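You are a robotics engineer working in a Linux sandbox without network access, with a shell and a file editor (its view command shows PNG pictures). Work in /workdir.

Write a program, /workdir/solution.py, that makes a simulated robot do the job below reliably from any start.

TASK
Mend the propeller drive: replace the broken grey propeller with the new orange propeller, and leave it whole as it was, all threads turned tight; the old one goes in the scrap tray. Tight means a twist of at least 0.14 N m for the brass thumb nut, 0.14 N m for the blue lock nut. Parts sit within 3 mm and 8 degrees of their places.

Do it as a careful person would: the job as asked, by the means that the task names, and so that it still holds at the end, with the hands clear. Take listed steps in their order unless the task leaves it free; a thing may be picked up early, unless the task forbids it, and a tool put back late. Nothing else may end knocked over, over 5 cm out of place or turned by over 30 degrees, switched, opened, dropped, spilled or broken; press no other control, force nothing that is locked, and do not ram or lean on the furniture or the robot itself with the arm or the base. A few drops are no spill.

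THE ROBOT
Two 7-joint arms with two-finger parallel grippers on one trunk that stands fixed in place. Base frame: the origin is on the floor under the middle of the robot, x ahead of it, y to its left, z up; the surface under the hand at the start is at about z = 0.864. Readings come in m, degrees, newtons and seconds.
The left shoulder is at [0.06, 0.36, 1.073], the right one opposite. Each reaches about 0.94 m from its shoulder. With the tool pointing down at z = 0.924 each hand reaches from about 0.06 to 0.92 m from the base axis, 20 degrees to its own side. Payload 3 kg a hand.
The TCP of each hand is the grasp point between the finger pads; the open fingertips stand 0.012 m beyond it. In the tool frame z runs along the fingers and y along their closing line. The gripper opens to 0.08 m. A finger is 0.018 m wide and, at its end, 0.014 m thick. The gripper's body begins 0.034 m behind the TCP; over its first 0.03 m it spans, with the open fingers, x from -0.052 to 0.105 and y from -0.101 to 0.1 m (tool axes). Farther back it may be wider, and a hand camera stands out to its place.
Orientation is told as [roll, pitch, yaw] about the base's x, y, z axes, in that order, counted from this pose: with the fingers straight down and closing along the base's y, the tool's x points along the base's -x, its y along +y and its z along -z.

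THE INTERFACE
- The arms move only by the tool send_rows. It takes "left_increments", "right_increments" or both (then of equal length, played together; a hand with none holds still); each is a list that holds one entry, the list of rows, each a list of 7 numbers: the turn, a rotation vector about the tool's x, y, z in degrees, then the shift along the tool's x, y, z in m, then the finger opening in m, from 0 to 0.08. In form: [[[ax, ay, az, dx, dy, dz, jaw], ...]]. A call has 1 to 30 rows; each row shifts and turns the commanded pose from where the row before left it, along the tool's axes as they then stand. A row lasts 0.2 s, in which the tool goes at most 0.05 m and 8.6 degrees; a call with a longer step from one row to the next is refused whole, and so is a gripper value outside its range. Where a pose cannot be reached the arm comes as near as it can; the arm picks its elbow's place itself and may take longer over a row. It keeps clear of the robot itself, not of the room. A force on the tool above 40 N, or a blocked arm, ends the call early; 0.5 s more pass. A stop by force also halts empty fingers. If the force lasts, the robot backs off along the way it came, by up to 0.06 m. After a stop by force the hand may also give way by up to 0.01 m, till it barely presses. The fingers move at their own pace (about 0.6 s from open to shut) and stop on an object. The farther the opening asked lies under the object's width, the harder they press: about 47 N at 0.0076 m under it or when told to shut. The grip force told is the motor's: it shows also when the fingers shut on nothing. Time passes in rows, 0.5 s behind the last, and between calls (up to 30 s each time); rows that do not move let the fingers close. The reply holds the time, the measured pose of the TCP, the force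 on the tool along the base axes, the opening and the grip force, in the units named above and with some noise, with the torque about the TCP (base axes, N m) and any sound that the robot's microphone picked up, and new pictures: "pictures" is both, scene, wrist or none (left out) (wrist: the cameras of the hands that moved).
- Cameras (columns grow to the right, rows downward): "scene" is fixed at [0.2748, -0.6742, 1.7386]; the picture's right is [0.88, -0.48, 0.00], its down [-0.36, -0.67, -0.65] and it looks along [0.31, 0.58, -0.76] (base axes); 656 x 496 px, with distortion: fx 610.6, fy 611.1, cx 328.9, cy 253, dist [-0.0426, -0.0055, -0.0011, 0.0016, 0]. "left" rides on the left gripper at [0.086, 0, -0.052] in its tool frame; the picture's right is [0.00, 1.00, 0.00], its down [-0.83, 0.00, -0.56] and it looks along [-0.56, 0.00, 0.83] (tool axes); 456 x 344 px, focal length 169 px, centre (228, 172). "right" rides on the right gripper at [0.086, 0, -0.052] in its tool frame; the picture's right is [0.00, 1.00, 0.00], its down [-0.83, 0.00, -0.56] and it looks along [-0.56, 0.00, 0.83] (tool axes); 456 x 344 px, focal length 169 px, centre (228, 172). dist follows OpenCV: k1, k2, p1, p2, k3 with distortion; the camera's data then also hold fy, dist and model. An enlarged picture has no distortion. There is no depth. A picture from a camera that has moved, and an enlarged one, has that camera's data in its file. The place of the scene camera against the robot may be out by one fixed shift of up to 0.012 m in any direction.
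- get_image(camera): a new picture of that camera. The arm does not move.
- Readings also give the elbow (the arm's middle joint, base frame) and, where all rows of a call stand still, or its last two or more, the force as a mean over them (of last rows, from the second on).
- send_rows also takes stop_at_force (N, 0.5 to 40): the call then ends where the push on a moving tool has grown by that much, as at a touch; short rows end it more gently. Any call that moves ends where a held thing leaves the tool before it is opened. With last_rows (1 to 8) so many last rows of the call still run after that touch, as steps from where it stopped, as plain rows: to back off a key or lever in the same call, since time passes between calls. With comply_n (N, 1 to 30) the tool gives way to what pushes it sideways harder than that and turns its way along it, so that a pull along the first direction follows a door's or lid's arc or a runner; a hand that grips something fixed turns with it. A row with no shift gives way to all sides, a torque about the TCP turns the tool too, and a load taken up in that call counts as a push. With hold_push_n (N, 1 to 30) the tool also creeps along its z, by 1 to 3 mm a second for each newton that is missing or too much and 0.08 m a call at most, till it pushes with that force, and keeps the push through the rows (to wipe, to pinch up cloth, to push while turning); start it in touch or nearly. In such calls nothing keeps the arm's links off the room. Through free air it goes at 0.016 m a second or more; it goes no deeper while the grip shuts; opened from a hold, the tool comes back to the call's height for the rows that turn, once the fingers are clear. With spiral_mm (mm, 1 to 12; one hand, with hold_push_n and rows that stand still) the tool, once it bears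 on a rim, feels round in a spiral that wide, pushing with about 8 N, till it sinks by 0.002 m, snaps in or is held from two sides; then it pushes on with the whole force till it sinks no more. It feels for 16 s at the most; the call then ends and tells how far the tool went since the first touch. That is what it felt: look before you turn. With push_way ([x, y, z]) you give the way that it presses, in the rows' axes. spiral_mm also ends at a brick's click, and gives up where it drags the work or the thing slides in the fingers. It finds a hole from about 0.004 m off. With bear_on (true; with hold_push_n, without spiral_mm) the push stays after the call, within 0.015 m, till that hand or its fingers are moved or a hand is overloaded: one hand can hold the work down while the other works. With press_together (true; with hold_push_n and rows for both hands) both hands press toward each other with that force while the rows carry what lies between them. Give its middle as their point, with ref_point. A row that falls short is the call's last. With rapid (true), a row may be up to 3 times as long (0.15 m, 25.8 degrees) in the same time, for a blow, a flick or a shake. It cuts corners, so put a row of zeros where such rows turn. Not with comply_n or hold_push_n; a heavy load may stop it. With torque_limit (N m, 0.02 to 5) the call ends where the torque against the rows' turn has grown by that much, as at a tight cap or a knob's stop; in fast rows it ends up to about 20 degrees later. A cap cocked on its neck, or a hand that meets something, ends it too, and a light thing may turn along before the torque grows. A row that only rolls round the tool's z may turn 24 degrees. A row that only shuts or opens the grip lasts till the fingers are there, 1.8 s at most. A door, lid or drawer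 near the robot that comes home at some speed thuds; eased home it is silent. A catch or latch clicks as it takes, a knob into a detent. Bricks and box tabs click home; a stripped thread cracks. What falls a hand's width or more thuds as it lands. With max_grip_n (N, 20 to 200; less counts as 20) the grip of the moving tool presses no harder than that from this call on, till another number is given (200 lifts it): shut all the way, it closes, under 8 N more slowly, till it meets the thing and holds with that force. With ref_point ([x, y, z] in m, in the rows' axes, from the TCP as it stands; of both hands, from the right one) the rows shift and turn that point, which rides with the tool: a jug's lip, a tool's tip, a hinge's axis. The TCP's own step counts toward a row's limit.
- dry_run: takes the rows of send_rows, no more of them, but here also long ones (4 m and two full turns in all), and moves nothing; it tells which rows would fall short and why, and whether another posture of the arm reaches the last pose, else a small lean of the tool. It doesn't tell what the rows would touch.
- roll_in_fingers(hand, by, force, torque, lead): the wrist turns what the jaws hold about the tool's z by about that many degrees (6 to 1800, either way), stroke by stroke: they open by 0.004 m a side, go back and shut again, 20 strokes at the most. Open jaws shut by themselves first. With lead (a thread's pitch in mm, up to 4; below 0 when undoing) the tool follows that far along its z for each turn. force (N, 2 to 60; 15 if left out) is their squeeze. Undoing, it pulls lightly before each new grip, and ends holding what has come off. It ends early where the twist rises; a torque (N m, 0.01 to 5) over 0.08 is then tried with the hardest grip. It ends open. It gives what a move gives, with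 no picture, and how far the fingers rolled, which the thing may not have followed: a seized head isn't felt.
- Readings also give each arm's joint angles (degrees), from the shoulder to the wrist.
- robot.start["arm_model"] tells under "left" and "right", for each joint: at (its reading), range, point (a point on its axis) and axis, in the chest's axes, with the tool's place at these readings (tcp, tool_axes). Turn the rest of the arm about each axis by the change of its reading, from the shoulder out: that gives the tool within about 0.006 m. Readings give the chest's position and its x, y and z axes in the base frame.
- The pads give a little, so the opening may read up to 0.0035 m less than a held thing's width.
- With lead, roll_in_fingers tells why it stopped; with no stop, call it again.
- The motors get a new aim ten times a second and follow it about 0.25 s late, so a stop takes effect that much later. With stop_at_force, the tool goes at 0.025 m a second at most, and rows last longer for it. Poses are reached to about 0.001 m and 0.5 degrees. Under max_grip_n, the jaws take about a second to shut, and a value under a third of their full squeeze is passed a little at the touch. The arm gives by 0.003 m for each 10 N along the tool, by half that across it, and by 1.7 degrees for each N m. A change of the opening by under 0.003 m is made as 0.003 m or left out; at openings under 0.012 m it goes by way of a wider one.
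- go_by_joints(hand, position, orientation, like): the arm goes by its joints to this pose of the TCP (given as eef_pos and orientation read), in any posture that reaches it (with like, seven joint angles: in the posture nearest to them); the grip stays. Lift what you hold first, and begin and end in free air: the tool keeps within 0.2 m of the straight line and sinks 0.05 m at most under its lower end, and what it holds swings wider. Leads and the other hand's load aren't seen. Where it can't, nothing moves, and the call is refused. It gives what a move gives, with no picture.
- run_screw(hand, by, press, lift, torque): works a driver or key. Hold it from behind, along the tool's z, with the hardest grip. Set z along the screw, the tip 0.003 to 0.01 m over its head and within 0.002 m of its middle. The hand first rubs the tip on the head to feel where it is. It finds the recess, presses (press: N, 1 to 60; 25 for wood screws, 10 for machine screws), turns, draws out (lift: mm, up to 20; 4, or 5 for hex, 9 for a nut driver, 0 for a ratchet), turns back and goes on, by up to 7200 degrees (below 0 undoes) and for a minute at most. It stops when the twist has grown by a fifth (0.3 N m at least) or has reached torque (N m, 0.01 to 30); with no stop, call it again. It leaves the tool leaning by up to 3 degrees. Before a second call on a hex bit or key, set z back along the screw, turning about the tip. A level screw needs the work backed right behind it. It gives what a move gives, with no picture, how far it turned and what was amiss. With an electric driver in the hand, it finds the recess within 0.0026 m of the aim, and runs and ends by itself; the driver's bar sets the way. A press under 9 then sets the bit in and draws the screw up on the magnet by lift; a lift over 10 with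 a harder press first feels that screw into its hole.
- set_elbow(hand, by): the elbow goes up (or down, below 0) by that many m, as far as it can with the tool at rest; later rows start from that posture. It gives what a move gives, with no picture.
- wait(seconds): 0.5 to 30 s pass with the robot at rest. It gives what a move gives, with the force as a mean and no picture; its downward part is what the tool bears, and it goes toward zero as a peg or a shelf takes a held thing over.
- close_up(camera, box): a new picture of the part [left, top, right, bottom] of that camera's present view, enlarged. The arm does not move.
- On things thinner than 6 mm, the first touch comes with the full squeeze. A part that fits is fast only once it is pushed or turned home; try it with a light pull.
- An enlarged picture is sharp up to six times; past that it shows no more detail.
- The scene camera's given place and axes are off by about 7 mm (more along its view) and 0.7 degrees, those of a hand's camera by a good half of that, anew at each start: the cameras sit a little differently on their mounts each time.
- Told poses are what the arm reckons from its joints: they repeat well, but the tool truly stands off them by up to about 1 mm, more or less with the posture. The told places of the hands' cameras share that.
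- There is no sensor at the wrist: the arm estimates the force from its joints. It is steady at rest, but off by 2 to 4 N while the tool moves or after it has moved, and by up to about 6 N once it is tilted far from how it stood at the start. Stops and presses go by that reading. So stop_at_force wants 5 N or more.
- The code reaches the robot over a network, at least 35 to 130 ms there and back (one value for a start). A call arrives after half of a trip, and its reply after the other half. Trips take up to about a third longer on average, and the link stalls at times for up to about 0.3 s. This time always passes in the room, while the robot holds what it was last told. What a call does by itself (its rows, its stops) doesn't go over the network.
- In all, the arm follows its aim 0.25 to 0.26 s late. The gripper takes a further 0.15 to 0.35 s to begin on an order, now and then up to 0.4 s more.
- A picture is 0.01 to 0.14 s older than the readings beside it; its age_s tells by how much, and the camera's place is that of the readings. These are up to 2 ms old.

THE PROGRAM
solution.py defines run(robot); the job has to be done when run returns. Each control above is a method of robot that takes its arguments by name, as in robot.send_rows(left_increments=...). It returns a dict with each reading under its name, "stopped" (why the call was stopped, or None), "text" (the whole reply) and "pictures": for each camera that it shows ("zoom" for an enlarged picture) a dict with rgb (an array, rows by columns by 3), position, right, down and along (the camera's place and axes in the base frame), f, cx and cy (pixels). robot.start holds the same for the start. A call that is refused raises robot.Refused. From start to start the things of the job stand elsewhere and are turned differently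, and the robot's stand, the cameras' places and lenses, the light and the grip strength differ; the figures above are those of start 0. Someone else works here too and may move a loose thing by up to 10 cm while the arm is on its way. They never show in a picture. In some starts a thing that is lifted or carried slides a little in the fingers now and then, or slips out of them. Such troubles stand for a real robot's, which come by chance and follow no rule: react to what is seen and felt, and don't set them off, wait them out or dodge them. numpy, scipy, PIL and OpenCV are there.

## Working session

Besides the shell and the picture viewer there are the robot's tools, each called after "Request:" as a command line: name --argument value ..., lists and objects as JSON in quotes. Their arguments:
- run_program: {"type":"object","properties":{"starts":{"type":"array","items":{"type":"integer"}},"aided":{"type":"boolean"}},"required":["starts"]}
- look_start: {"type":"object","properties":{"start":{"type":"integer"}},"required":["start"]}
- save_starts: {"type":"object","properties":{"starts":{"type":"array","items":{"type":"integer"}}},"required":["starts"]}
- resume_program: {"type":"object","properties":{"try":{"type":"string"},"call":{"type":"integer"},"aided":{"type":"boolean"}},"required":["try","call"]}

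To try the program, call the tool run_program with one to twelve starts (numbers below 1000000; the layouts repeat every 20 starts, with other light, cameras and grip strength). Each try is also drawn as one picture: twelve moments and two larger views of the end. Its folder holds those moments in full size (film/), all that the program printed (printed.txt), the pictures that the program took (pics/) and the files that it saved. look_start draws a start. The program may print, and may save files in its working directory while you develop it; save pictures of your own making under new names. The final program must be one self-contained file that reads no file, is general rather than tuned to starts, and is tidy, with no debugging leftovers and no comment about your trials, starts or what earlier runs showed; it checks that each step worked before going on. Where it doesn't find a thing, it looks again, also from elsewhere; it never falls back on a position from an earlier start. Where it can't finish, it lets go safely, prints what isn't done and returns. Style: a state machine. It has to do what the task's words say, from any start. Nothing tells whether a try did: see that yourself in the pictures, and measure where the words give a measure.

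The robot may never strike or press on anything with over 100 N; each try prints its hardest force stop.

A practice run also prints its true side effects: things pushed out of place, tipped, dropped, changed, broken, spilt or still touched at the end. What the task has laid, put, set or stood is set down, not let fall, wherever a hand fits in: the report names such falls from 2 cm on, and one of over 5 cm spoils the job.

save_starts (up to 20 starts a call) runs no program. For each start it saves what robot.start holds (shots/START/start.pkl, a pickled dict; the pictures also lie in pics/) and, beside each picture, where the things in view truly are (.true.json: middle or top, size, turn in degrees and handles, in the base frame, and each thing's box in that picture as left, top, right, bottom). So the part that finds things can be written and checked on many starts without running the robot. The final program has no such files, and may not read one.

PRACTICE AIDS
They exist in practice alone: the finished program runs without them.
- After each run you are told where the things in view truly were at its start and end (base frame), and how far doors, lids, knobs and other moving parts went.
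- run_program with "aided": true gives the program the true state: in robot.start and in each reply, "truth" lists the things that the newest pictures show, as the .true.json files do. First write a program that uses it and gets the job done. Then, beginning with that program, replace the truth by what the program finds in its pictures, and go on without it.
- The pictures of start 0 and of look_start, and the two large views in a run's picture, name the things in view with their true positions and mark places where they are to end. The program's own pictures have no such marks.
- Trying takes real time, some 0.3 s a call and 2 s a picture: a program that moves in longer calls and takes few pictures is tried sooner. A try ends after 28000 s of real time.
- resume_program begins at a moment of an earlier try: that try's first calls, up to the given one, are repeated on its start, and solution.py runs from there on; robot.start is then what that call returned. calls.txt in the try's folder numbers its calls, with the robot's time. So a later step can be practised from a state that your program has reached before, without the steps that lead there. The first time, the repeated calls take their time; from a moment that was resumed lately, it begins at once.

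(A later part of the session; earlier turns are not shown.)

```bash
cd /workdir && sed -n 480,730p src/c_job.py; cat src/z_dev.py
```

```text
            view = arm.look(middle, 0.2)
            found = locate([view], part.shape, middle, (0.17, 0.2))
            on_wood = is_wood(view, placed(part.shape.around, [[*found.place, found.angle]])).mean() > 0.4
            if found.colour > 0.3 and on_wood and self.confirm(found):
                return
            if distance(middle, self.tray.place) < 0.2 and self.confirm(self.look_into_tray()):
                return
        raise Setback(f'the {part.name} is nowhere in sight')

    def look_into_tray(self):
        """The best match for the part in the tray, where only its edges tell."""
        middle = at(self.tray.place, TRAY_FLOOR)
        reach = np.abs(placed(TRAY_RIM, [0, 0, 0, self.tray.angle])).max(0)[:2] - self.part.radius
        angles = self.tray.angle + np.arange(-24, 25, 3) if self.part in self.propellers else None
        return locate([self.arm.look(middle, 0.12)], self.part.shape, middle, reach, angles, by_colour=False)

    def confirm(self, found):
        """Whether a match from afar is the part; if so, its place is noted."""
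        if self.part not in self.propellers:
            return self.examine(found.place)[1] is not None
        if found.convincing:
            self.part.place, self.part.angle = found[:2]
        return found.convincing

    # Room for the hand

    def choose_spot(self):
        """A bare place in easy reach that leaves the hand room by the drive and the other parts."""
        (places, bare), part = self.bench, self.part
        from_drive, stretch = distance(places, self.arm.shaft), distance(places, self.arm.shoulder)
        lack = (np.maximum(part.berth - from_drive, 0) + 8 * np.maximum(0.24 - from_drive, 0)
                + 0.3 * np.maximum(stretch - 0.66, 0) + 8 * np.maximum(stretch - 0.72, 0)
                + 2 * np.maximum(0.66 - places[:, 0], 0)
                + 8 * np.maximum(part.radius + 0.04 - bare, 0))
        for other in self.kept:
            if other is not part and other.place is not None:
                gap = 0.22 if self.cone in (other, part) else 0.15 if part in self.propellers else 0.075
                lack += 2 * np.maximum(gap - distance(places, other.place), 0)
        return places[np.argmin(from_drive + 5 * lack)]

    def obstacles(self):
        """Points on the drive, the tray's rim and the other loose parts."""
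        drive = [revolved(COWL, 12, 30), rectangle(0.06, 0.06, COWL[0, 1], 48), grid([0], [0], [0.02, SHAFT_TIP])]
        if any(part.place is None for part in self.propellers):
            drive.append(grid(np.linspace(-0.115, 0.115, 24), [-0.012, 0.012], [0.008]))
        loose = [part.place + revolved([(part.radius, 0), (part.radius, part.thickness)], 3, 12)
                 for part in self.kept if part is not self.part and part.place is not None]
        return np.concatenate([placed(np.concatenate(drive), [*self.arm.shaft, self.blades]),
                               placed(TRAY_RIM, [*self.tray.place, self.tray.angle]), *loose])

    def room(self, target, yaw, pitch):
        """The least gap to other things, or to the end of the arm's reach, on the hand's way to target."""
        axes, boxes = tool_axes(yaw, (0, pitch)), hand_boxes(self.part.opening)
        entry = target - ENTRY * axes[:, 2]
        way = polyline([target, entry, at(entry, max(entry[2], BENCH + 0.16))], 10)
        local = ((self.obstacles() - way[:, None]) @ axes)[:, :, None]
        gap = np.maximum(boxes[:, 0] - local, local - boxes[:, 1]).max(3).min()
        stretch = np.linalg.norm(way - WRIST * axes[:, 2] - self.arm.shoulder, axis=1).max()
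        return min(gap, REACH + 0.006 - stretch)

    def roomiest(self, target, yaws, pitches, postures=None):
        """The first posture (yaw, pitch) that leaves the hand room, else the one that leaves most."""
        def merit(posture):
            failures = sum(abs(yaw - posture[0]) < 35 and pitch == posture[1] for yaw, pitch in self.blocked)
            return min(self.room(target, *posture), 0.005) - 0.015 * failures

        return max(postures or [(yaw, pitch) for pitch in pitches for yaw in yaws], key=merit)

    def choose_grip(self):
        """Place, yaw and pitch in which to grip the loose part. The hand leans over a lying one's top."""
        arm, part = self.arm, self.part
        if part.lying:
            target = part.place + 1.36 * part.radius * UP
            yaws = arm.yaws_along(part.angle, target)
            leaning = [(yaw, part.pitches[int(abs(wrap(yaw - part.angle)) < 90)]) for yaw in yaws]
            others = [(yaw, pitch) for pitch in (0, *part.pitches) for yaw in yaws]
            return (target, *self.roomiest(target, None, None, leaning + others))
        if part is self.cone:
            target = part.place + (part.hang + 0.004) * UP
            return (target, *self.roomiest(target, arm.yaws_along(part.angle, target), [0]))
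        target = part.place + part.hang * UP
        yaws = arm.yaws_along(*((part.angle, target) if part in self.propellers else (self.blades, target, 15)))
        yaws.sort(key=lambda yaw: abs(yaw - arm.yaw_along(self.blades, arm.shaft)))
        yaw, pitch = self.roomiest(target, yaws, [0, -15, 20, 40])
        return target + 0.003 * UP * (pitch != 0), yaw, pitch

    # Carrying

    def over_tip(self):
        """Height of the TCP at which the held part clears the shaft."""
        return self.plate + SHAFT_TIP + self.part.hang + 0.018

    def lean_offset(self, yaw):
        """From the middle of the held part to the TCP of a hand that leans sideways."""
        fingers = tool_axes(yaw, (self.arm.tilt[0], 0))[:, 2]
        return at((self.part.thickness / 2 - self.part.hang) * fingers, 0)

    def carry(self, target, yaw, tilt):
        """Take the held part to a place: high by the drive, and just over the bench elsewhere."""
        arm, part = self.arm, self.part
        turns = abs(yaw - arm.yaw) + np.linalg.norm(np.subtract(tilt, arm.tilt)) > 15
        if turns:
            arm.rise_to(self.over_tip())
        arm.tilt = tilt
        if turns:
            arm.go(arm.aim, yaw)
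        line = np.linspace(arm.aim, target, 100)
        low = (BENCH if part.place is None else part.place[2]) + part.hang + 0.033
        heights = np.where(distance(line, arm.shaft) < BY_THE_DRIVE, self.over_tip(), low)
        via = [at(arm.aim, heights[0])]
        for i in np.flatnonzero(np.diff(heights)):
            via += [at(line[i], heights[i]), at(line[i], heights[i + 1])]
        arm.arrive(target, yaw, via=via + [at(target, heights[-1])])

    def set_down(self):
        """Stand the held part on a bare place of the bench; one that lay is tipped upright on the way."""
        arm, part = self.arm, self.part
        target = self.choose_spot() + part.hang * UP
        pitch = part.pitches[int(abs(wrap(arm.yaw - part.angle)) > 90)] if part.lying else arm.tilt[1]
        lengthwise = part is self.cone or part in self.propellers
        yaws = arm.yaws_along(90, target) if lengthwise else arm.yaws_along(arm.yaw, target, 15)
        yaw, _ = self.roomiest(target, sorted(yaws, key=lambda yaw: abs(yaw - arm.yaw)), [pitch])
        self.carry(target + 0.022 * UP, yaw, (0, pitch))
        if not arm.feel_down(target[2] - 0.008) or arm.position[2] > target[2] + 0.018:
            raise Setback('the bench is not felt')
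        part.angle, part.lying = yaw, False
        self.let_go(at(target, BENCH))

    def let_go(self, place):
        """Release the part at this place, or on the shaft, and draw the fingers back from it."""
        arm = self.arm
        arm.release(self.part.opening)
        self.part.place = place
        arm.back_off(ENTRY if abs(arm.tilt[1]) > 8 else 0.02)
        arm.tilt = (0, 0)

    # Work at the shaft

    def over_shaft(self, yaw, jaw):
        arm = self.arm
        if distance(arm.aim, arm.shaft) > 0.004:
            arm.travel(arm.shaft, self.plate + TRAVEL, yaw, jaw)
        else:
            arm.go(at(arm.shaft, arm.aim[2]), yaw, jaw)

    def feel_top(self):
        """Height of the top of what sits on the shaft: felt with the palm or the fingertips."""
        arm, part = self.arm, self.part
        reach = -PALM if part is self.cone else FINGERTIPS
        seated = self.plate + part.foot + part.thickness + reach
        yaw = arm.yaw_along(self.blades, arm.shaft)
        self.over_shaft(yaw, WIDE_OPEN if part is self.cone else 0.016)
        arm.send(shift_row(arm.jaw))
        start = seated + (0.008 if self.goal is not State.MOUNT else 0.016)
        if arm.aim[2] > start and self.setbacks == 0:
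            arm.arrive(at(arm.shaft, start), step=0.02)
        arm.feel_down(seated - 0.008)
        return arm.position[2] - reach

    def reach_around(self, top):
        """Bring the open fingers down beside the part on the shaft, whose top is at this height."""
        arm, part = self.arm, self.part
        if part is not self.cone:
            arm.go(at(arm.shaft, top + FINGERTIPS + 0.003), jaw=part.opening)
            arm.send(shift_row(part.opening))
            arm.go(at(arm.shaft, top - part.thickness + part.hang), step=0.008)

    def centre_on_shaft(self, height, opening):
        """Close the fingers on the shaft in two directions: they draw the hand onto its line."""
        arm = self.arm
        yaw = arm.yaw_along(self.blades, arm.shaft)
        self.over_shaft(yaw, arm.jaw)
        arm.go(at(arm.shaft, height + 0.013), jaw=opening, step=0.02)
        arm.send(shift_row(opening))
        for yaw in (yaw, yaw + 90 * arm.sign):
            arm.arrive(at(arm.shaft, height), yaw, step=0.008)
            if arm.squeeze(30) < 0.004:
                raise Setback('the shaft is not felt')
            closing = heading(yaw + 90)
            arm.shaft = arm.shaft + closing * ((arm.position - arm.shaft) @ closing)
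            arm.release(opening)

    def is_on_shaft(self):
        """Whether the held part is far down the shaft, or at least stopped by it when nudged aside."""
        arm, nudge = self.arm, 0.002
        if arm.position[2] < self.plate + SHAFT_TIP + self.part.hang - 0.008:
            return True
        reached = []
        for shift in (nudge, -2 * nudge, nudge):
            arm.send([[0, 0, 0, 0, shift, 0, 0]] + shift_row(0))
            reached.append(arm.position)
        return np.linalg.norm(reached[0] - reached[1]) < 1.2 * nudge

    def unscrew(self):
        """Undo the nut stroke by stroke, till a light pull lifts it."""
        arm, part = self.arm, self.part
        rise, pull = PITCH * STROKE / 360, 0.003
        arm.turn_to(arm.middle_yaw(arm.shaft) - STROKE / 2)
        for _ in range(14):
            arm.go(at(arm.shaft, arm.aim[2]))
            arm.grip(part)
            arm.send(roll_rows(0, -STROKE, -rise))
            before = arm.position[2]
            arm.send(shift_row(0, -pull) + shift_row(0))
            if arm.position[2] > before + 0.6 * pull:
                return
            arm.load = None
            clear = arm.read('width') + 0.008
            arm.send(shift_row(0, pull) + shift_row(clear) + roll_rows(clear, STROKE))
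        raise Setback(f'the {part.name} does not come off')

    def screw_down(self, left):
        """Screw the nut down by this much and till the fingers slip; tells whether it is tight."""
        arm, part = self.arm, self.part
        left = np.clip(left, 0, 2 * THREAD)
        advance = PITCH * STROKE / 360
        seated = arm.aim[2] - left
        clear = part.widths[1] + 0.007
        for stroke in range(int(np.ceil(left / advance + 0.7))):
            arm.turn_to(arm.middle_yaw(arm.shaft) + STROKE / 2, clear)
            arm.grip(part)
            push = 0.003 if stroke == 0 and left > THREAD / 2 else 0
            arm.send(shift_row(0, push) + roll_rows(0, STROKE, min(advance, arm.aim[2] - seated))
                     + shift_row(0, -push))
            arm.release(clear)
        arm.go(at(arm.shaft, arm.aim[2]), arm.middle_yaw(arm.shaft) + 60)
        arm.reply = self.robot.roll_in_fingers(hand=arm.side, by=60, force=15, torque=TIGHT, lead=1000 * PITCH)
        arm.aim_as_measured()
        return 'rose to the torque' in (arm.reply['stopped'] or '')

    def twist_down(self):
        """Press the held part down lightly and turn it to and fro, so that it finds its way."""
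        self.arm.send(roll_rows(0, 21, step=3) + roll_rows(0, -42, step=3) + roll_rows(0, 21, step=3),
                      hold_push_n=6)

    def snap_cone(self):
        """Push the held cone down till it snaps onto the backplate."""
        arm = self.arm
        home = self.cone.seated_top - PALM
        if arm.position[2] > home + 0.009:
            self.twist_down()
        for _ in range(14):
            arm.send(shift_row(0, 0.002))
            if 'snap' in arm.reply['text'] or arm.read('contact_force')[2] > 28:
                break
        arm.go(at(arm.aim, arm.position[2] + 0.001), step=0.004)


def run(robot):
    Job(robot).run()


# ---- development harness
import pickle, sys, traceback
DEV = dict(save=True)
_log = open('log.txt', 'w')
def log(*a):
    print(*a, file=_log); _log.flush()
def _things(r):
    t = r.get('truth')
    if isinstance(t, dict): t = t.get('things', t)
    return t or []
SHORT = {'new orange propeller': 'new', 'spinner cone': 'cone', 'broken grey propeller': 'old', 'blue lock nut': 'blue', 'brass thumb nut': 'brass', 'propeller washer': 'washer', 'scrap tray': 'tray', 'propeller leaflet': 'leaf'}
class Spy:
    def __init__(s, robot):
        s._r = robot; s.n = 0; s.known = {}; s.pics = 0; s.state = ''
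    def __getattr__(s, name):
        f = getattr(s._r, name)
        if name in ('start', 'Refused'): return f
        def call(**kw):
            s.n += 1
            r = f(**kw)
            h = kw.get('hand') or kw.get('camera') or ('left' if 'left_increments' in kw else 'right')
            if name in ('get_image', 'close_up'):
                s.pics += 1; p = list(r['pictures'].values())[0]; nm = 'p%03d_%s' % (s.pics, s.state)
                if DEV['save']: pickle.dump({'pic': p, 'truth': r.get('truth')}, open(nm + '.pkl', 'wb'))
                log('  #%d %s %s %s' % (s.n, name, h, nm))
            else:
                rows = kw.get(h + '_increments'); o = {k: v for k, v in kw.items() if 'increments' not in k}
                extra = [x for x in r['text'].split('\n') if not x.startswith(('t:', 'left_', 'right_', 'chest', 'left joints allow', 'right joints allow'))]
                extra = [x.replace('; the commanded pose now lies on the row\'s line, as far along as the tool got', '').replace('the force on the tool changed by as much as was asked', 'TOUCH') for x in extra]
                log('  #%d t%.0f %s %s n%d p%s o%s F%s w%.4f g%.0f J%.0f %s %s' % (s.n, r['t'], name[:4], h[0], len(rows[0]) if rows else 0, r[h + '_eef_pos'], r[h + '_orientation'], r[h + '_contact_force'], r[h + '_width'], r[h + '_grasp_force'], r[h + '_joint angles'][6], o or '', extra or ''))
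            for a in _things(r):
                k = SHORT.get(a['name'])
                if k and 'centre' in a:
                    v = (a['centre'], a.get('yaw'), a.get('tilt'))
                    if s.known.get(k) != v: s.known[k] = v; log('        TRUE', k, *v)
            return r
        return call
LYING = []
_locate, _slot = locate, slot_angle
def locate(views, shape, centre, reach, *a, **k):
    m = _locate(views, shape, centre, reach, *a, **k)
    name = [n for n, v in globals().items() if v is shape and n.endswith('SHAPE')] or ['ring%s' % (shape.contrast,)]
    if shape.turn_step == 4: LYING.append(m); return m
    log('     LOCATE', name[0], np.round(m.place, 4), 'ang %.1f col %.2f edge %.2f' % (m.angle, m.colour, m.edges))
    return m
def slot_angle(*a):
    r = _slot(*a); log('     SLOT %.1f %.2f' % r); return r
def _wrap_state(name):
    f = getattr(Job, name)
    def g(self):
        self.robot.state = name + ('_' + self.part.name.split()[0] if self.part else '')
        log('STATE', name, self.part and self.part.name, 'call', self.robot.n); snapshot(self, name)
        try: return f(self)
        except Setback as e: log('SETBACK', e); raise
    setattr(Job, name, g)
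for _s in State:
    if _s is not State.DONE: _wrap_state(_s.name.lower())
_examine = Job.examine
def _ex(self, place):
    LYING.clear(); r = _examine(self, place)
    if LYING: m = best(LYING); log('     LYING', np.round(m.place, 4), 'ang %.1f col %.2f edge %.2f' % (m.angle, m.colour, m.edges), '->', r[1] is not None, self.part.lying)
    return r
Job.examine = _ex
_roomiest = Job.roomiest
def _rm(self, target, *a):
    r = _roomiest(self, target, *a); log('     POSTURE', np.round(target, 3), np.round(r), 'room %.3f' % self.room(target, *r)); return r
Job.roomiest = _rm
_feel_top = Job.feel_top
def _ft(self):
    z = _feel_top(self); log('     TOP %s %.4f seated %s shaft %s' % (self.part.name, z, self.part.seated_top, np.round(self.arm.shaft, 4))); return z
Job.feel_top = _ft
def run(robot):
    spy = Spy(robot); job = Job(spy)
    try: job.run()
    except Exception: log(traceback.format_exc()); raise
    finally: pickle.dump(SNAPS, open('states.pkl', 'wb'))
    log('lens', [np.round(a.lens_shift * 1000, 1) for a in job.arms])
SNAPS = {}
_PARTS = ['cone', 'blue', 'brass', 'washer', 'old', 'new']
def _enc(job, v):
    if isinstance(v, Part): return ('@part', [n for n in _PARTS if getattr(job, n) is v][0])
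    if isinstance(v, Arm): return ('@arm', job.arms.index(v))
    if isinstance(v, State): return ('@state', v.name)
    if isinstance(v, Found): return ('@found', [_enc(job, x) for x in v])
    if isinstance(v, np.ndarray): return ('@array', v.tolist()) if v.size < 100 else ('@big', v.shape, v.astype(np.float16).tobytes())
    if isinstance(v, (list, tuple)): return ('@' + type(v).__name__, [_enc(job, x) for x in v])
    if isinstance(v, np.generic): return v.item()
    return v
def _dec(job, v):
    if not isinstance(v, tuple): return v
    t = v[0]
    if t == '@part': return getattr(job, v[1])
    if t == '@arm': return job.arms[v[1]]
    if t == '@state': return State[v[1]]
    if t == '@found': return Found(*[_dec(job, x) for x in v[1]])
    if t == '@array': return np.array(v[1])
    if t == '@big': return np.frombuffer(v[2], np.float16).astype(float).reshape(v[1])
    return {'@list': list, '@tuple': tuple}[t](_dec(job, x) for x in v[1])
def snapshot(job, state):
    e = lambda o, skip: {k: _enc(job, v) for k, v in o.__dict__.items() if k not in skip}
    import zlib
    SNAPS[job.robot.n, state] = zlib.compress(pickle.dumps(dict(job=e(job, ['robot', 'arms'] + _PARTS), arms=[e(a, ['robot', 'reply']) for a in job.arms],
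        parts={n: {k: _enc(job, v) for k, v in getattr(job, n).__dict__.items() if k in ('seated_top', 'place', 'angle', 'lying')} for n in _PARTS})))
def restore(robot, blob, call):
    import zlib, base64
    d = pickle.loads(zlib.decompress(base64.b64decode(blob)))
    spy = Spy(robot); spy.n = call
    init = Arm.__init__
    def bare(self, r, side): self.robot, self.side, self.reply = r, side, r.start
    Arm.__init__ = bare; job = Job(spy); Arm.__init__ = init
    for a, s in zip(job.arms, d['arms']): a.__dict__.update({k: _dec(job, v) for k, v in s.items()})
    job.__dict__.update({k: _dec(job, v) for k, v in d['job'].items()})
    for n, s in d['parts'].items(): getattr(job, n).__dict__.update({k: _dec(job, v) for k, v in s.items()})
    return job
def go_on(job, state):
    try: job.run(State[state.upper()])
    except Exception: log(traceback.format_exc()); raise
    finally: pickle.dump(SNAPS, open('states.pkl', 'wb'))
```

```bash
cd /workdir && cat src/a_vision.py
```

```text
"""Replace the broken propeller of the propeller drive.

The hand on the tray's side takes off the spinner cone, the blue lock nut, the brass thumb nut and
the washer, stands them on the bench and lays the old propeller in the tray. The hand nearer to the
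new propeller sets that on the shaft. Then the parts go back on in the reverse order. A part that
gets lost is looked for, stood up or turned over if need be, and its step is taken up again.

Things are found by matching their shapes in the pictures of the hand cameras. Heights and the
exact line of the shaft are felt with the fingers. Lengths are in metres, angles in degrees.
"""
from dataclasses import dataclass
from enum import Enum, auto
from typing import NamedTuple

import cv2
import numpy as np
from scipy.spatial.transform import Rotation

BENCH = 0.864           # height of the bench top
PLATE = BENCH + 0.112   # height of the drive's backplate, until it has been felt
STAND = BENCH + 0.020   # height at which the new propeller rests on its stand
UP = np.array([0.0, 0.0, 1.0])

WOOD = (-0.45, -1.25), (-0.25, -0.75)   # the bench's range of log(green / red), log(blue / red)
GREY, RED, ORANGE = (0.25, 0.7), (-0.9, -0.5), (-0.35, -0.6)   # colours as against the bench
BRASS, BLUE = (-0.05, -0.75), (0.8, 1.9)

BORE = 0.0043
CONE = np.array([(0.029, 0), (0.029, 0.016), (0.0275, 0.032), (0.024, 0.044), (0.020, 0.054),
                 (0.014, 0.064), (0.007, 0.071), (0, 0.074)])   # radius, height
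COWL = np.array([(0.055, -0.1), (0.05, -0.072), (0.046, -0.04), (0.032, 0)])
BLADE = np.array([(0.016, 0.0062, 0.004), (0.035, 0.0088, 0.0045), (0.057, 0.0122, 0.004),
                  (0.076, 0.012, 0.0032), (0.095, 0.0105, 0.0022), (0.115, 0.007, 0.001)])


# ---------------------------------------------------------------------------------------- seeing

def heading(angle):
    """Horizontal unit vector(s) at this angle from the base's x axis."""
    a = np.radians(angle)
    return np.stack([np.cos(a), np.sin(a), np.zeros_like(a)], -1)


def bearing(vector):
    return np.degrees(np.arctan2(vector[1], vector[0]))


def at(place, height):
    return np.array([place[0], place[1], height], float)


def wrap(angle, period=360):
    return (angle + period / 2) % period - period / 2


def distance(places, place):
    """As seen from above."""
    return np.linalg.norm(np.subtract(places, place)[..., :2], axis=-1)


def circle(radius, height, count, x=0.0):
    return radius * heading(np.linspace(0, 360, count + 1)) + [x, 0, height]


def segments(*lines):
    return np.concatenate([np.stack([line[:-1], line[1:]], 1) for line in lines])


def polyline(corners, pieces):
    corners = np.array(corners, float)
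    steps = np.linspace(0, len(corners) - 1, pieces + 1)
    return np.stack([np.interp(steps, np.arange(len(corners)), c) for c in corners.T], -1)


def rectangle(x, y, height, pieces):
    corners = [(x, y, height), (-x, y, height), (-x, -y, height), (x, -y, height), (x, y, height)]
    return polyline(corners, pieces)


def revolved(profile, pieces, count):
    """Points on a round surface whose profile is given as (radius, height) corners."""
    return np.concatenate([circle(radius, height, count)[1:] for radius, height in polyline(profile, pieces)])


def placed(points, poses):
    """A thing's own points in the base frame, for a pose (x, y, z, angle) or for each of several."""
    poses = np.asarray(poses)[..., None, :]
    along, across = heading(poses[..., 3]), heading(poses[..., 3] + 90)
    return poses[..., :3] + points[:, :1] * along + points[:, 1:2] * across + points[:, 2:] * UP


def grid(*axes):
    return np.stack(np.meshgrid(*axes, indexing='ij'), -1).reshape(-1, len(axes))


def mean_of_seen(samples):
    """Mean of each row, without the samples outside the picture; not a number if most are."""
    seen = np.isfinite(samples).sum(1)
    return np.where(seen > 0.35 * samples.shape[1], np.nansum(samples, 1) / np.maximum(seen, 1), np.nan)


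class View:
    """One picture, held as colour ratios (which ignore shadows) and as thin directed edges."""

    def __init__(self, picture, shift=0.0):
        self.origin = np.array(picture['position']) + shift
        self.axes = np.array([picture['right'], picture['down'], picture['along']])
        self.focal = picture['f']
        self.middle = np.array([picture['cx'], picture['cy']]) - 0.5
        smooth = cv2.GaussianBlur(picture['rgb'].astype(np.float32), (0, 0), 1.0)
        red, green, blue = cv2.split(np.log(smooth + 3))
        self.tint = np.dstack([green - red, blue - red])
        self.edges = self.thin_edges(np.log(smooth + 8))
        self.blurred = {}

    @staticmethod
    def thin_edges(image):
        """Edge pixels as vectors of twice the gradient's angle, so that polarity drops out."""
        dx, dy = (cv2.Sobel(image, cv2.CV_32F, *order, ksize=5) for order in ((1, 0), (0, 1)))
        double = np.dstack([(dx * dx - dy * dy).sum(2), 2 * (dx * dy).sum(2)])
        power = np.linalg.norm(double, axis=2)
        angle = 0.5 * np.arctan2(double[..., 1], double[..., 0])
        v, u = np.indices(power.shape, dtype=np.float32)
        ridge = np.ones(power.shape, bool)
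        for side in (-1, 1):
            ridge &= power >= cv2.remap(power, u + side * np.cos(angle), v + side * np.sin(angle),
                                        cv2.INTER_LINEAR)
        return double * (ridge / (power + 8 * np.median(power) + 2))[..., None]

    def pixels(self, points):
        local = (points - self.origin) @ self.axes.T
        return self.middle + self.focal * local[..., :2] / np.maximum(local[..., 2:], 0.01)

    def sample(self, layer, pixels, blur):
        """Values of a layer at pixels (rows x columns x 2); not a number outside the picture."""
        blur = round(float(np.clip(blur, 1, 12)) * 2) / 2
        if (layer, blur) not in self.blurred:
            gain = blur * np.sqrt(2 * np.pi) if layer == 'edges' else 1
            self.blurred[layer, blur] = cv2.GaussianBlur(getattr(self, layer), (0, 0), blur) * float(gain)
        return cv2.remap(self.blurred[layer, blur], pixels.astype(np.float32), None,
                         cv2.INTER_LINEAR, borderValue=(np.nan, np.nan))

    def scale(self, point):
        """Pixels per metre at this point."""
        return self.focal / max((point - self.origin) @ self.axes[2], 0.05)


class Shape:
    """A thing's look in its own frame: points on it and around it, their colour contrast, its edges.

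    `outline` gives the edges for a camera at a given place in that frame.
    """

    def __init__(self, face, around, contrast, outline, step, turn_step=0):
        self.face, self.around = np.array(face, float), np.array(around, float)
        self.contrast = np.array(contrast)
        self.outline, self.step, self.turn_step = outline, step, turn_step

    def colour_match(self, view, poses, blur):
        """About 1 where the points on the thing have its colour and those around it have not."""
        face, around = (view.sample('tint', view.pixels(placed(points, poses)), blur)
                        for points in (self.face, self.around))
        wood = np.clip(mean_of_seen(around), *WOOD)[:, None]
        size = np.linalg.norm(self.contrast)

        def share(tints):
            found = (tints - wood) / size
            along = found @ self.contrast / size
            aside = np.linalg.norm(found - along[..., None] * self.contrast / size, axis=2)
            match = np.minimum(along, 0.9 + 0.1 * along) - aside - np.maximum(along - 1.8, 0)
            return mean_of_seen(np.maximum(match, 0))

        return np.nan_to_num(share(face) - share(around))

    def edge_match(self, view, poses, blur):
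        middle = poses.mean(0)
        camera = Rotation.from_euler('z', -middle[3], degrees=True).apply(view.origin - middle[:3])
        edges = self.outline(camera)
        start, end = (view.pixels(placed(edges[:, i], poses)) for i in (0, 1))
        angle = 2 * np.arctan2(end[..., 1] - start[..., 1], end[..., 0] - start[..., 0])
        found = np.nan_to_num(view.sample('edges', (start + end) / 2, blur))
        return -(found[..., 0] * np.cos(angle) + found[..., 1] * np.sin(angle)).mean(1)


def silhouette(surface, camera):
    """The hull of a surface as a camera above it sees it."""
    shadow = (surface[:, :2] - camera[:2]) * camera[2] / (camera[2] - surface[:, 2:])
    hull = cv2.convexHull((1000 * shadow).astype(np.float32), returnPoints=False)[:, 0]
    return segments(surface[np.append(hull, hull[0])])


def ring_shape(radius, height, contrast):
    edges = segments(circle(radius, height, 36), circle(BORE, height, 16))
    return Shape(circle(0.68 * radius, height, 10)[1:], circle(radius + 0.012, height / 2, 14)[1:],
                 contrast, lambda camera: edges, step=0.003)


def lying_shape(profile, middle, contrast):
    """A round part on its side, with its top toward x and this height of it over the origin."""
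    radius, length = profile[0][0], profile[-1][1]

    def lay(points):
        return (points[:, ::-1] - (middle, 0, radius)) * (1, 1, -1)

    def outline(camera):
        rim = lay(circle(*profile[0 if camera[0] < 0 else -1], 24))
        hull = silhouette(surface, camera)
        return hull if -middle < camera[0] < length - middle else np.concatenate([hull, segments(rim)])

    surface = lay(revolved(profile, 21, 48))
    face = grid(length * np.array([0.2, 0.4, 0.6]) - middle, radius * np.array([-0.4, 0, 0.4]), [radius])
    around = rectangle(length / 2 + 0.018, radius + 0.014, radius, 16)[1:] + (length / 2 - middle, 0, 0)
    return Shape(face, around, contrast, outline, step=radius / 4.5, turn_step=4)


def slot_outline(camera):
    """The rim of that slot in the cone's skirt which faces the camera."""
    side = 0 if camera[0] > 0 else 180
    rim = polyline([(-28.5, 0), (-27, 0.017), (27, 0.017), (28.5, 0)], 36)
    return segments(CONE[0, 0] * heading(side + rim[:, 0]) + rim[:, 1:] * UP)


def propeller_shape(contrast, first, last, hub=True):
    """A propeller whose blades show between these two of their stations."""
    spots = [end * r for end in (-1, 1) for r in np.linspace(BLADE[first, 0] + 0.004, BLADE[last, 0] - 0.006, 5)]
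    face = [(x, 0, 0.006) for x in spots]
    edge = polyline(BLADE[first:last + 1], 4 * (last - first))
    lines = [edge * [end, end * side, side] + 0.006 * UP for end in (-1, 1) for side in (-1, 1)]
    if hub:
        face += [(x, y, 0.012) for x in (-0.004, 0.004) for y in (-0.011, 0.011)]
        lines += [circle(0.0147, 0.012, 32), circle(BORE, 0.012, 16),
                  circle(0.0022, 0.012, 8, -0.0095), circle(0.0022, 0.012, 8, 0.0095)]
    edges = segments(*lines)
    return Shape(face, [(x, y, 0.006) for x in spots for y in (-0.026, 0.026)], contrast,
                 lambda camera: edges, step=0.006, turn_step=np.degrees(0.006 / spots[-1]))


CONE_SURFACE = revolved(CONE, 28, 72)
TRAY_RIM = rectangle(0.145, 0.05, 0.02, 64)
CONE_SHAPE = Shape(np.concatenate([circle(0.016, h, 6)[1:] for h in (0.02, 0.04)]), circle(0.052, 0.03, 16)[1:],
                   GREY, lambda camera: silhouette(CONE_SURFACE, camera), step=0.006)
DRIVE_SHAPE = Shape(np.concatenate([circle(0.04, h, 12)[4:9] for h in (-0.04, -0.025)]),
                    circle(0.085, -0.04, 16)[1:], RED, CONE_SHAPE.outline, step=0.008)
SLOT_SHAPE = Shape([], [], GREY, slot_outline, step=0)
BLADES_SHAPE = propeller_shape(GREY, 1, 3, hub=False)
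OLD_SHAPE = propeller_shape(GREY, 0, 3)
NEW_SHAPE = propeller_shape(ORANGE, 0, 5)
TRAY_SHAPE = Shape(rectangle(0.13, 0.036, 0.012, 16)[1:], rectangle(0.18, 0.08, 0.012, 24)[1:], GREY,
                   lambda camera: segments(TRAY_RIM), step=0.012, turn_step=6)


class Found(NamedTuple):
    place: np.ndarray
    angle: float
    colour: float
    edges: float

    @property
    def score(self):
        return self.colour + 2 * self.edges

    @property
    def convincing(self):
        return self.edges > 0.33 and self.score > 1.15


def best(matches):
    return max(matches, key=lambda match: match.score)


def locate(views, shape, centre, reach, angles=None, free_depth=False, by_colour=True):
    """Best match of a shape whose foot is within reach (x, y) of centre: by colour, then by edges.

    With free_depth its size in the first view tells how far away it is, rather than its height.
    """
    def colour_match(poses, step):
        return np.mean([shape.colour_match(view, poses, min(0.4 * step * view.scale(centre), 3))
                        for view in views], 0) * by_colour

    def edge_match(poses, step):
        return np.mean([shape.edge_match(view, poses, 0.8 * step * view.scale(poses[0, :3]))
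                        for view in views], 0)

    spacing = shape.step if by_colour else shape.step / 2
    spans = [c + np.arange(-r, r + 1e-6, spacing) for c, r in zip(centre, reach)]
    poses = grid(*spans, [centre[2]], np.arange(0, 180, shape.turn_step or 180) if angles is None else angles)
    scores = np.concatenate([colour_match(chunk, spacing) if by_colour else edge_match(chunk, spacing / 2)
                             for chunk in np.array_split(poses, len(poses) // 8000 + 1)])
    near = np.arange(-3, 4.0)
    matches = []
    for _ in range(4):
        pose = poses[np.argmax(scores)]
        scores[distance(poses, pose) < 4 * shape.step] = -9
        moves = grid(near * shape.step, near * shape.step, [0], np.unique(near * shape.turn_step))
        if free_depth:
            ray = np.append(pose[:3] + shape.face.mean(0) - views[0].origin, 0)
            moves = np.concatenate([moves + 0.08 * k * ray for k in near])
        for share in (0.5, 0.25, 0.12, 0.06, 0.03)[0 if by_colour else 1:]:
            trials, step = pose + share * moves, share * shape.step
            pose = trials[np.argmax(edge_match(trials, step) + 0.3 * colour_match(trials, step))]
        step = 0.2 * shape.step
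        matches.append(Found(pose[:3], pose[3], colour_match(pose[None], step)[0],
                             edge_match(pose[None], step)[0]))
    return best(matches)


def crossing(origins, targets):
    """Where two lines of sight come nearest to each other, and by how much they miss."""
    rays = np.subtract(targets, origins)
    lengths = np.linalg.lstsq((rays * [[1], [-1]]).T, origins[1] - origins[0], rcond=None)[0]
    ends = origins + lengths[:, None] * rays
    return ends.mean(0), np.linalg.norm(ends[0] - ends[1])


def slot_angle(view, place):
    """Direction of the cone's slots, and how clearly one was seen."""
    poses = grid(*place[:, None], bearing(view.origin - place) + np.arange(-50, 50.1, 0.5))
    scores = SLOT_SHAPE.edge_match(view, poses, 0.0006 * view.scale(place))
    return poses[np.argmax(scores), 3], scores.max()


def is_wood(view, points):
    """For points in rows and columns: whether the view shows the bench's wood there."""
    tints = view.sample('tint', view.pixels(points), 1.5)
    return np.all(np.abs(tints - np.clip(tints, *WOOD)) < (0.14, 0.22), axis=2)


def bare_bench(views):
    """Places on the bench, and how far each is from anything that no view shows as bare wood."""
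    cell = 0.004
    xs, ys = np.arange(0.4, 1.0, cell), np.arange(-0.9, 0.9, cell)
    places = grid(xs, ys, [BENCH])
    wood = np.any([is_wood(view, places.reshape(len(xs), len(ys), 3)) for view in views], 0)
    wood = cv2.medianBlur(wood.astype(np.uint8), 3)
    return places, cell * cv2.distanceTransform(wood, cv2.DIST_L2, 5).ravel()
```

```bash
cd /workdir && grep -n -i -E "reach|STATE|==" runs/020_start7/log.txt | cut -c1-420 | head -80
```

```text
1:STATE turn_over brass thumb nut call 293
21:STATE mount brass thumb nut call 307
30:STATE seat brass thumb nut call 314
55:STATE take_off brass thumb nut call 335
72:STATE turn_over brass thumb nut call 349
79:  #356 t591 send r n13 p[0.6429, 0.1905, 1.1472] o[90.4, -0.2, -0.1] F[4.1, 1.8, -0.8] w0.0427 g0 J-2 {'stop_at_force': 5} ['right hand out of reach, approached as far as the arm can: row 9 (row 9: joint 1 at its end (1 is at the shoulder); short by 0.004 m and 1.0 degrees)']
85:  #362 t604 send r n13 p[0.642, 0.0512, 1.1464] o[13.7, -0.1, -0.1] F[-0.4, 0.2, -0.1] w0.0428 g0 J58  ['right hand out of reach, approached as far as the arm can: row 12 (row 12: joint 1 at its end (1 is at the shoulder); short by 0.0 m and 7.0 degrees)']
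87:STATE recover brass thumb nut call 362
89:STATE park brass thumb nut call 363
103:STATE pick_up brass thumb nut call 372
120:STATE mount brass thumb nut call 382
122:  #383 t640 send l n13 p[0.7124, 0.1555, 1.0521] o[-0.1, 0.0, -90.6] F[-2.0, 1.7, -0.1] w0.0260 g38 J-42  ['left hand out of reach, approached as far as the arm can: row 9 (row 9: the arm would meet the other arm; short by 0.011 m and 0.0 degrees)']
124:SETBACK the left arm does not reach [0.675 0.019 1.052]
125:STATE recover brass thumb nut call 383
128:STATE park brass thumb nut call 384
143:STATE pick_up brass thumb nut call 393
160:STATE mount brass thumb nut call 403
162:  #404 t676 send l n13 p[0.7139, 0.1589, 1.0516] o[0.1, 0.0, -90.5] F[-1.6, 0.5, -0.8] w0.0260 g38 J-43  ['left hand out of reach, approached as far as the arm can: row 9 (row 9: the arm would meet the other arm; short by 0.016 m and 0.0 degrees)']
164:SETBACK the left arm does not reach [0.675 0.019 1.052]
165:STATE recover brass thumb nut call 404
168:STATE park brass thumb nut call 405
184:STATE pick_up brass thumb nut call 414
200:STATE mount brass thumb nut call 424
202:  #425 t712 send l n13 p[0.7126, 0.1588, 1.0516] o[0.0, 0.0, -90.6] F[-0.4, 1.7, 1.1] w0.0260 g38 J-43  ['left hand out of reach, approached as far as the arm can: row 9 (row 9: the arm would meet the other arm; short by 0.016 m and 0.0 degrees)']
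204:SETBACK the left arm does not reach [0.675 0.019 1.052]
205:STATE recover brass thumb nut call 425
208:STATE park brass thumb nut call 426
223:STATE pick_up brass thumb nut call 435
240:STATE mount brass thumb nut call 445
242:  #446 t749 send l n13 p[0.7142, 0.1619, 1.0522] o[0.0, 0.0, -90.4] F[-2.8, -0.9, -0.9] w0.0260 g38 J-44  ['left hand out of reach, approached as far as the arm can: row 9 (row 9: the arm would meet the other arm; short by 0.02 m and 0.0 degrees)']
244:SETBACK the left arm does not reach [0.675 0.019 1.052]
245:STATE recover brass thumb nut call 446
248:STATE park brass thumb nut call 447
263:STATE pick_up brass thumb nut call 456
280:STATE mount brass thumb nut call 466
282:  #467 t784 send l n13 p[0.7147, 0.1641, 1.0524] o[0.0, -0.2, -90.6] F[-1.6, 1.1, -1.2] w0.0260 g38 J-45  ['left hand out of reach, approached as far as the arm can: row 9 (row 9: the arm would meet the other arm; short by 0.022 m and 0.0 degrees)']
284:SETBACK the left arm does not reach [0.675 0.019 1.052]
285:STATE recover brass thumb nut call 467
288:STATE park brass thumb nut call 468
303:STATE pick_up brass thumb nut call 477
320:STATE mount brass thumb nut call 487
322:  #488 t820 send l n13 p[0.7131, 0.1535, 1.0513] o[0.1, 0.0, -90.3] F[-1.1, -0.2, -0.7] w0.0260 g38 J-40  ['left hand out of reach, approached as far as the arm can: row 9 (row 9: the arm would meet the other arm; short by 0.011 m and 0.0 degrees)']
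324:SETBACK the left arm does not reach [0.675 0.019 1.052]
325:STATE recover brass thumb nut call 488
328:STATE park brass thumb nut call 489
343:STATE pick_up brass thumb nut call 498
360:STATE mount brass thumb nut call 508
362:  #509 t856 send l n13 p[0.7124, 0.1562, 1.0521] o[0.0, 0.0, -90.5] F[-0.1, -1.4, 0.4] w0.0260 g38 J-42  ['left hand out of reach, approached as far as the arm can: row 9 (row 9: the arm would meet the other arm; short by 0.013 m and 0.0 degrees)']
364:SETBACK the left arm does not reach [0.675 0.019 1.052]
365:STATE recover brass thumb nut call 509
368:STATE park brass thumb nut call 510
384:STATE pick_up brass thumb nut call 519
400:STATE mount brass thumb nut call 529
402:  #530 t892 send l n13 p[0.7133, 0.1575, 1.0528] o[0.0, 0.0, -90.4] F[-2.0, -0.5, -1.1] w0.0260 g38 J-42  ['left hand out of reach, approached as far as the arm can: row 9 (row 9: the arm would meet the other arm; short by 0.015 m and 0.0 degrees)']
404:SETBACK the left arm does not reach [0.675 0.019 1.052]
405:STATE give_up brass thumb nut call 530
415:STATE clear brass thumb nut call 535
```

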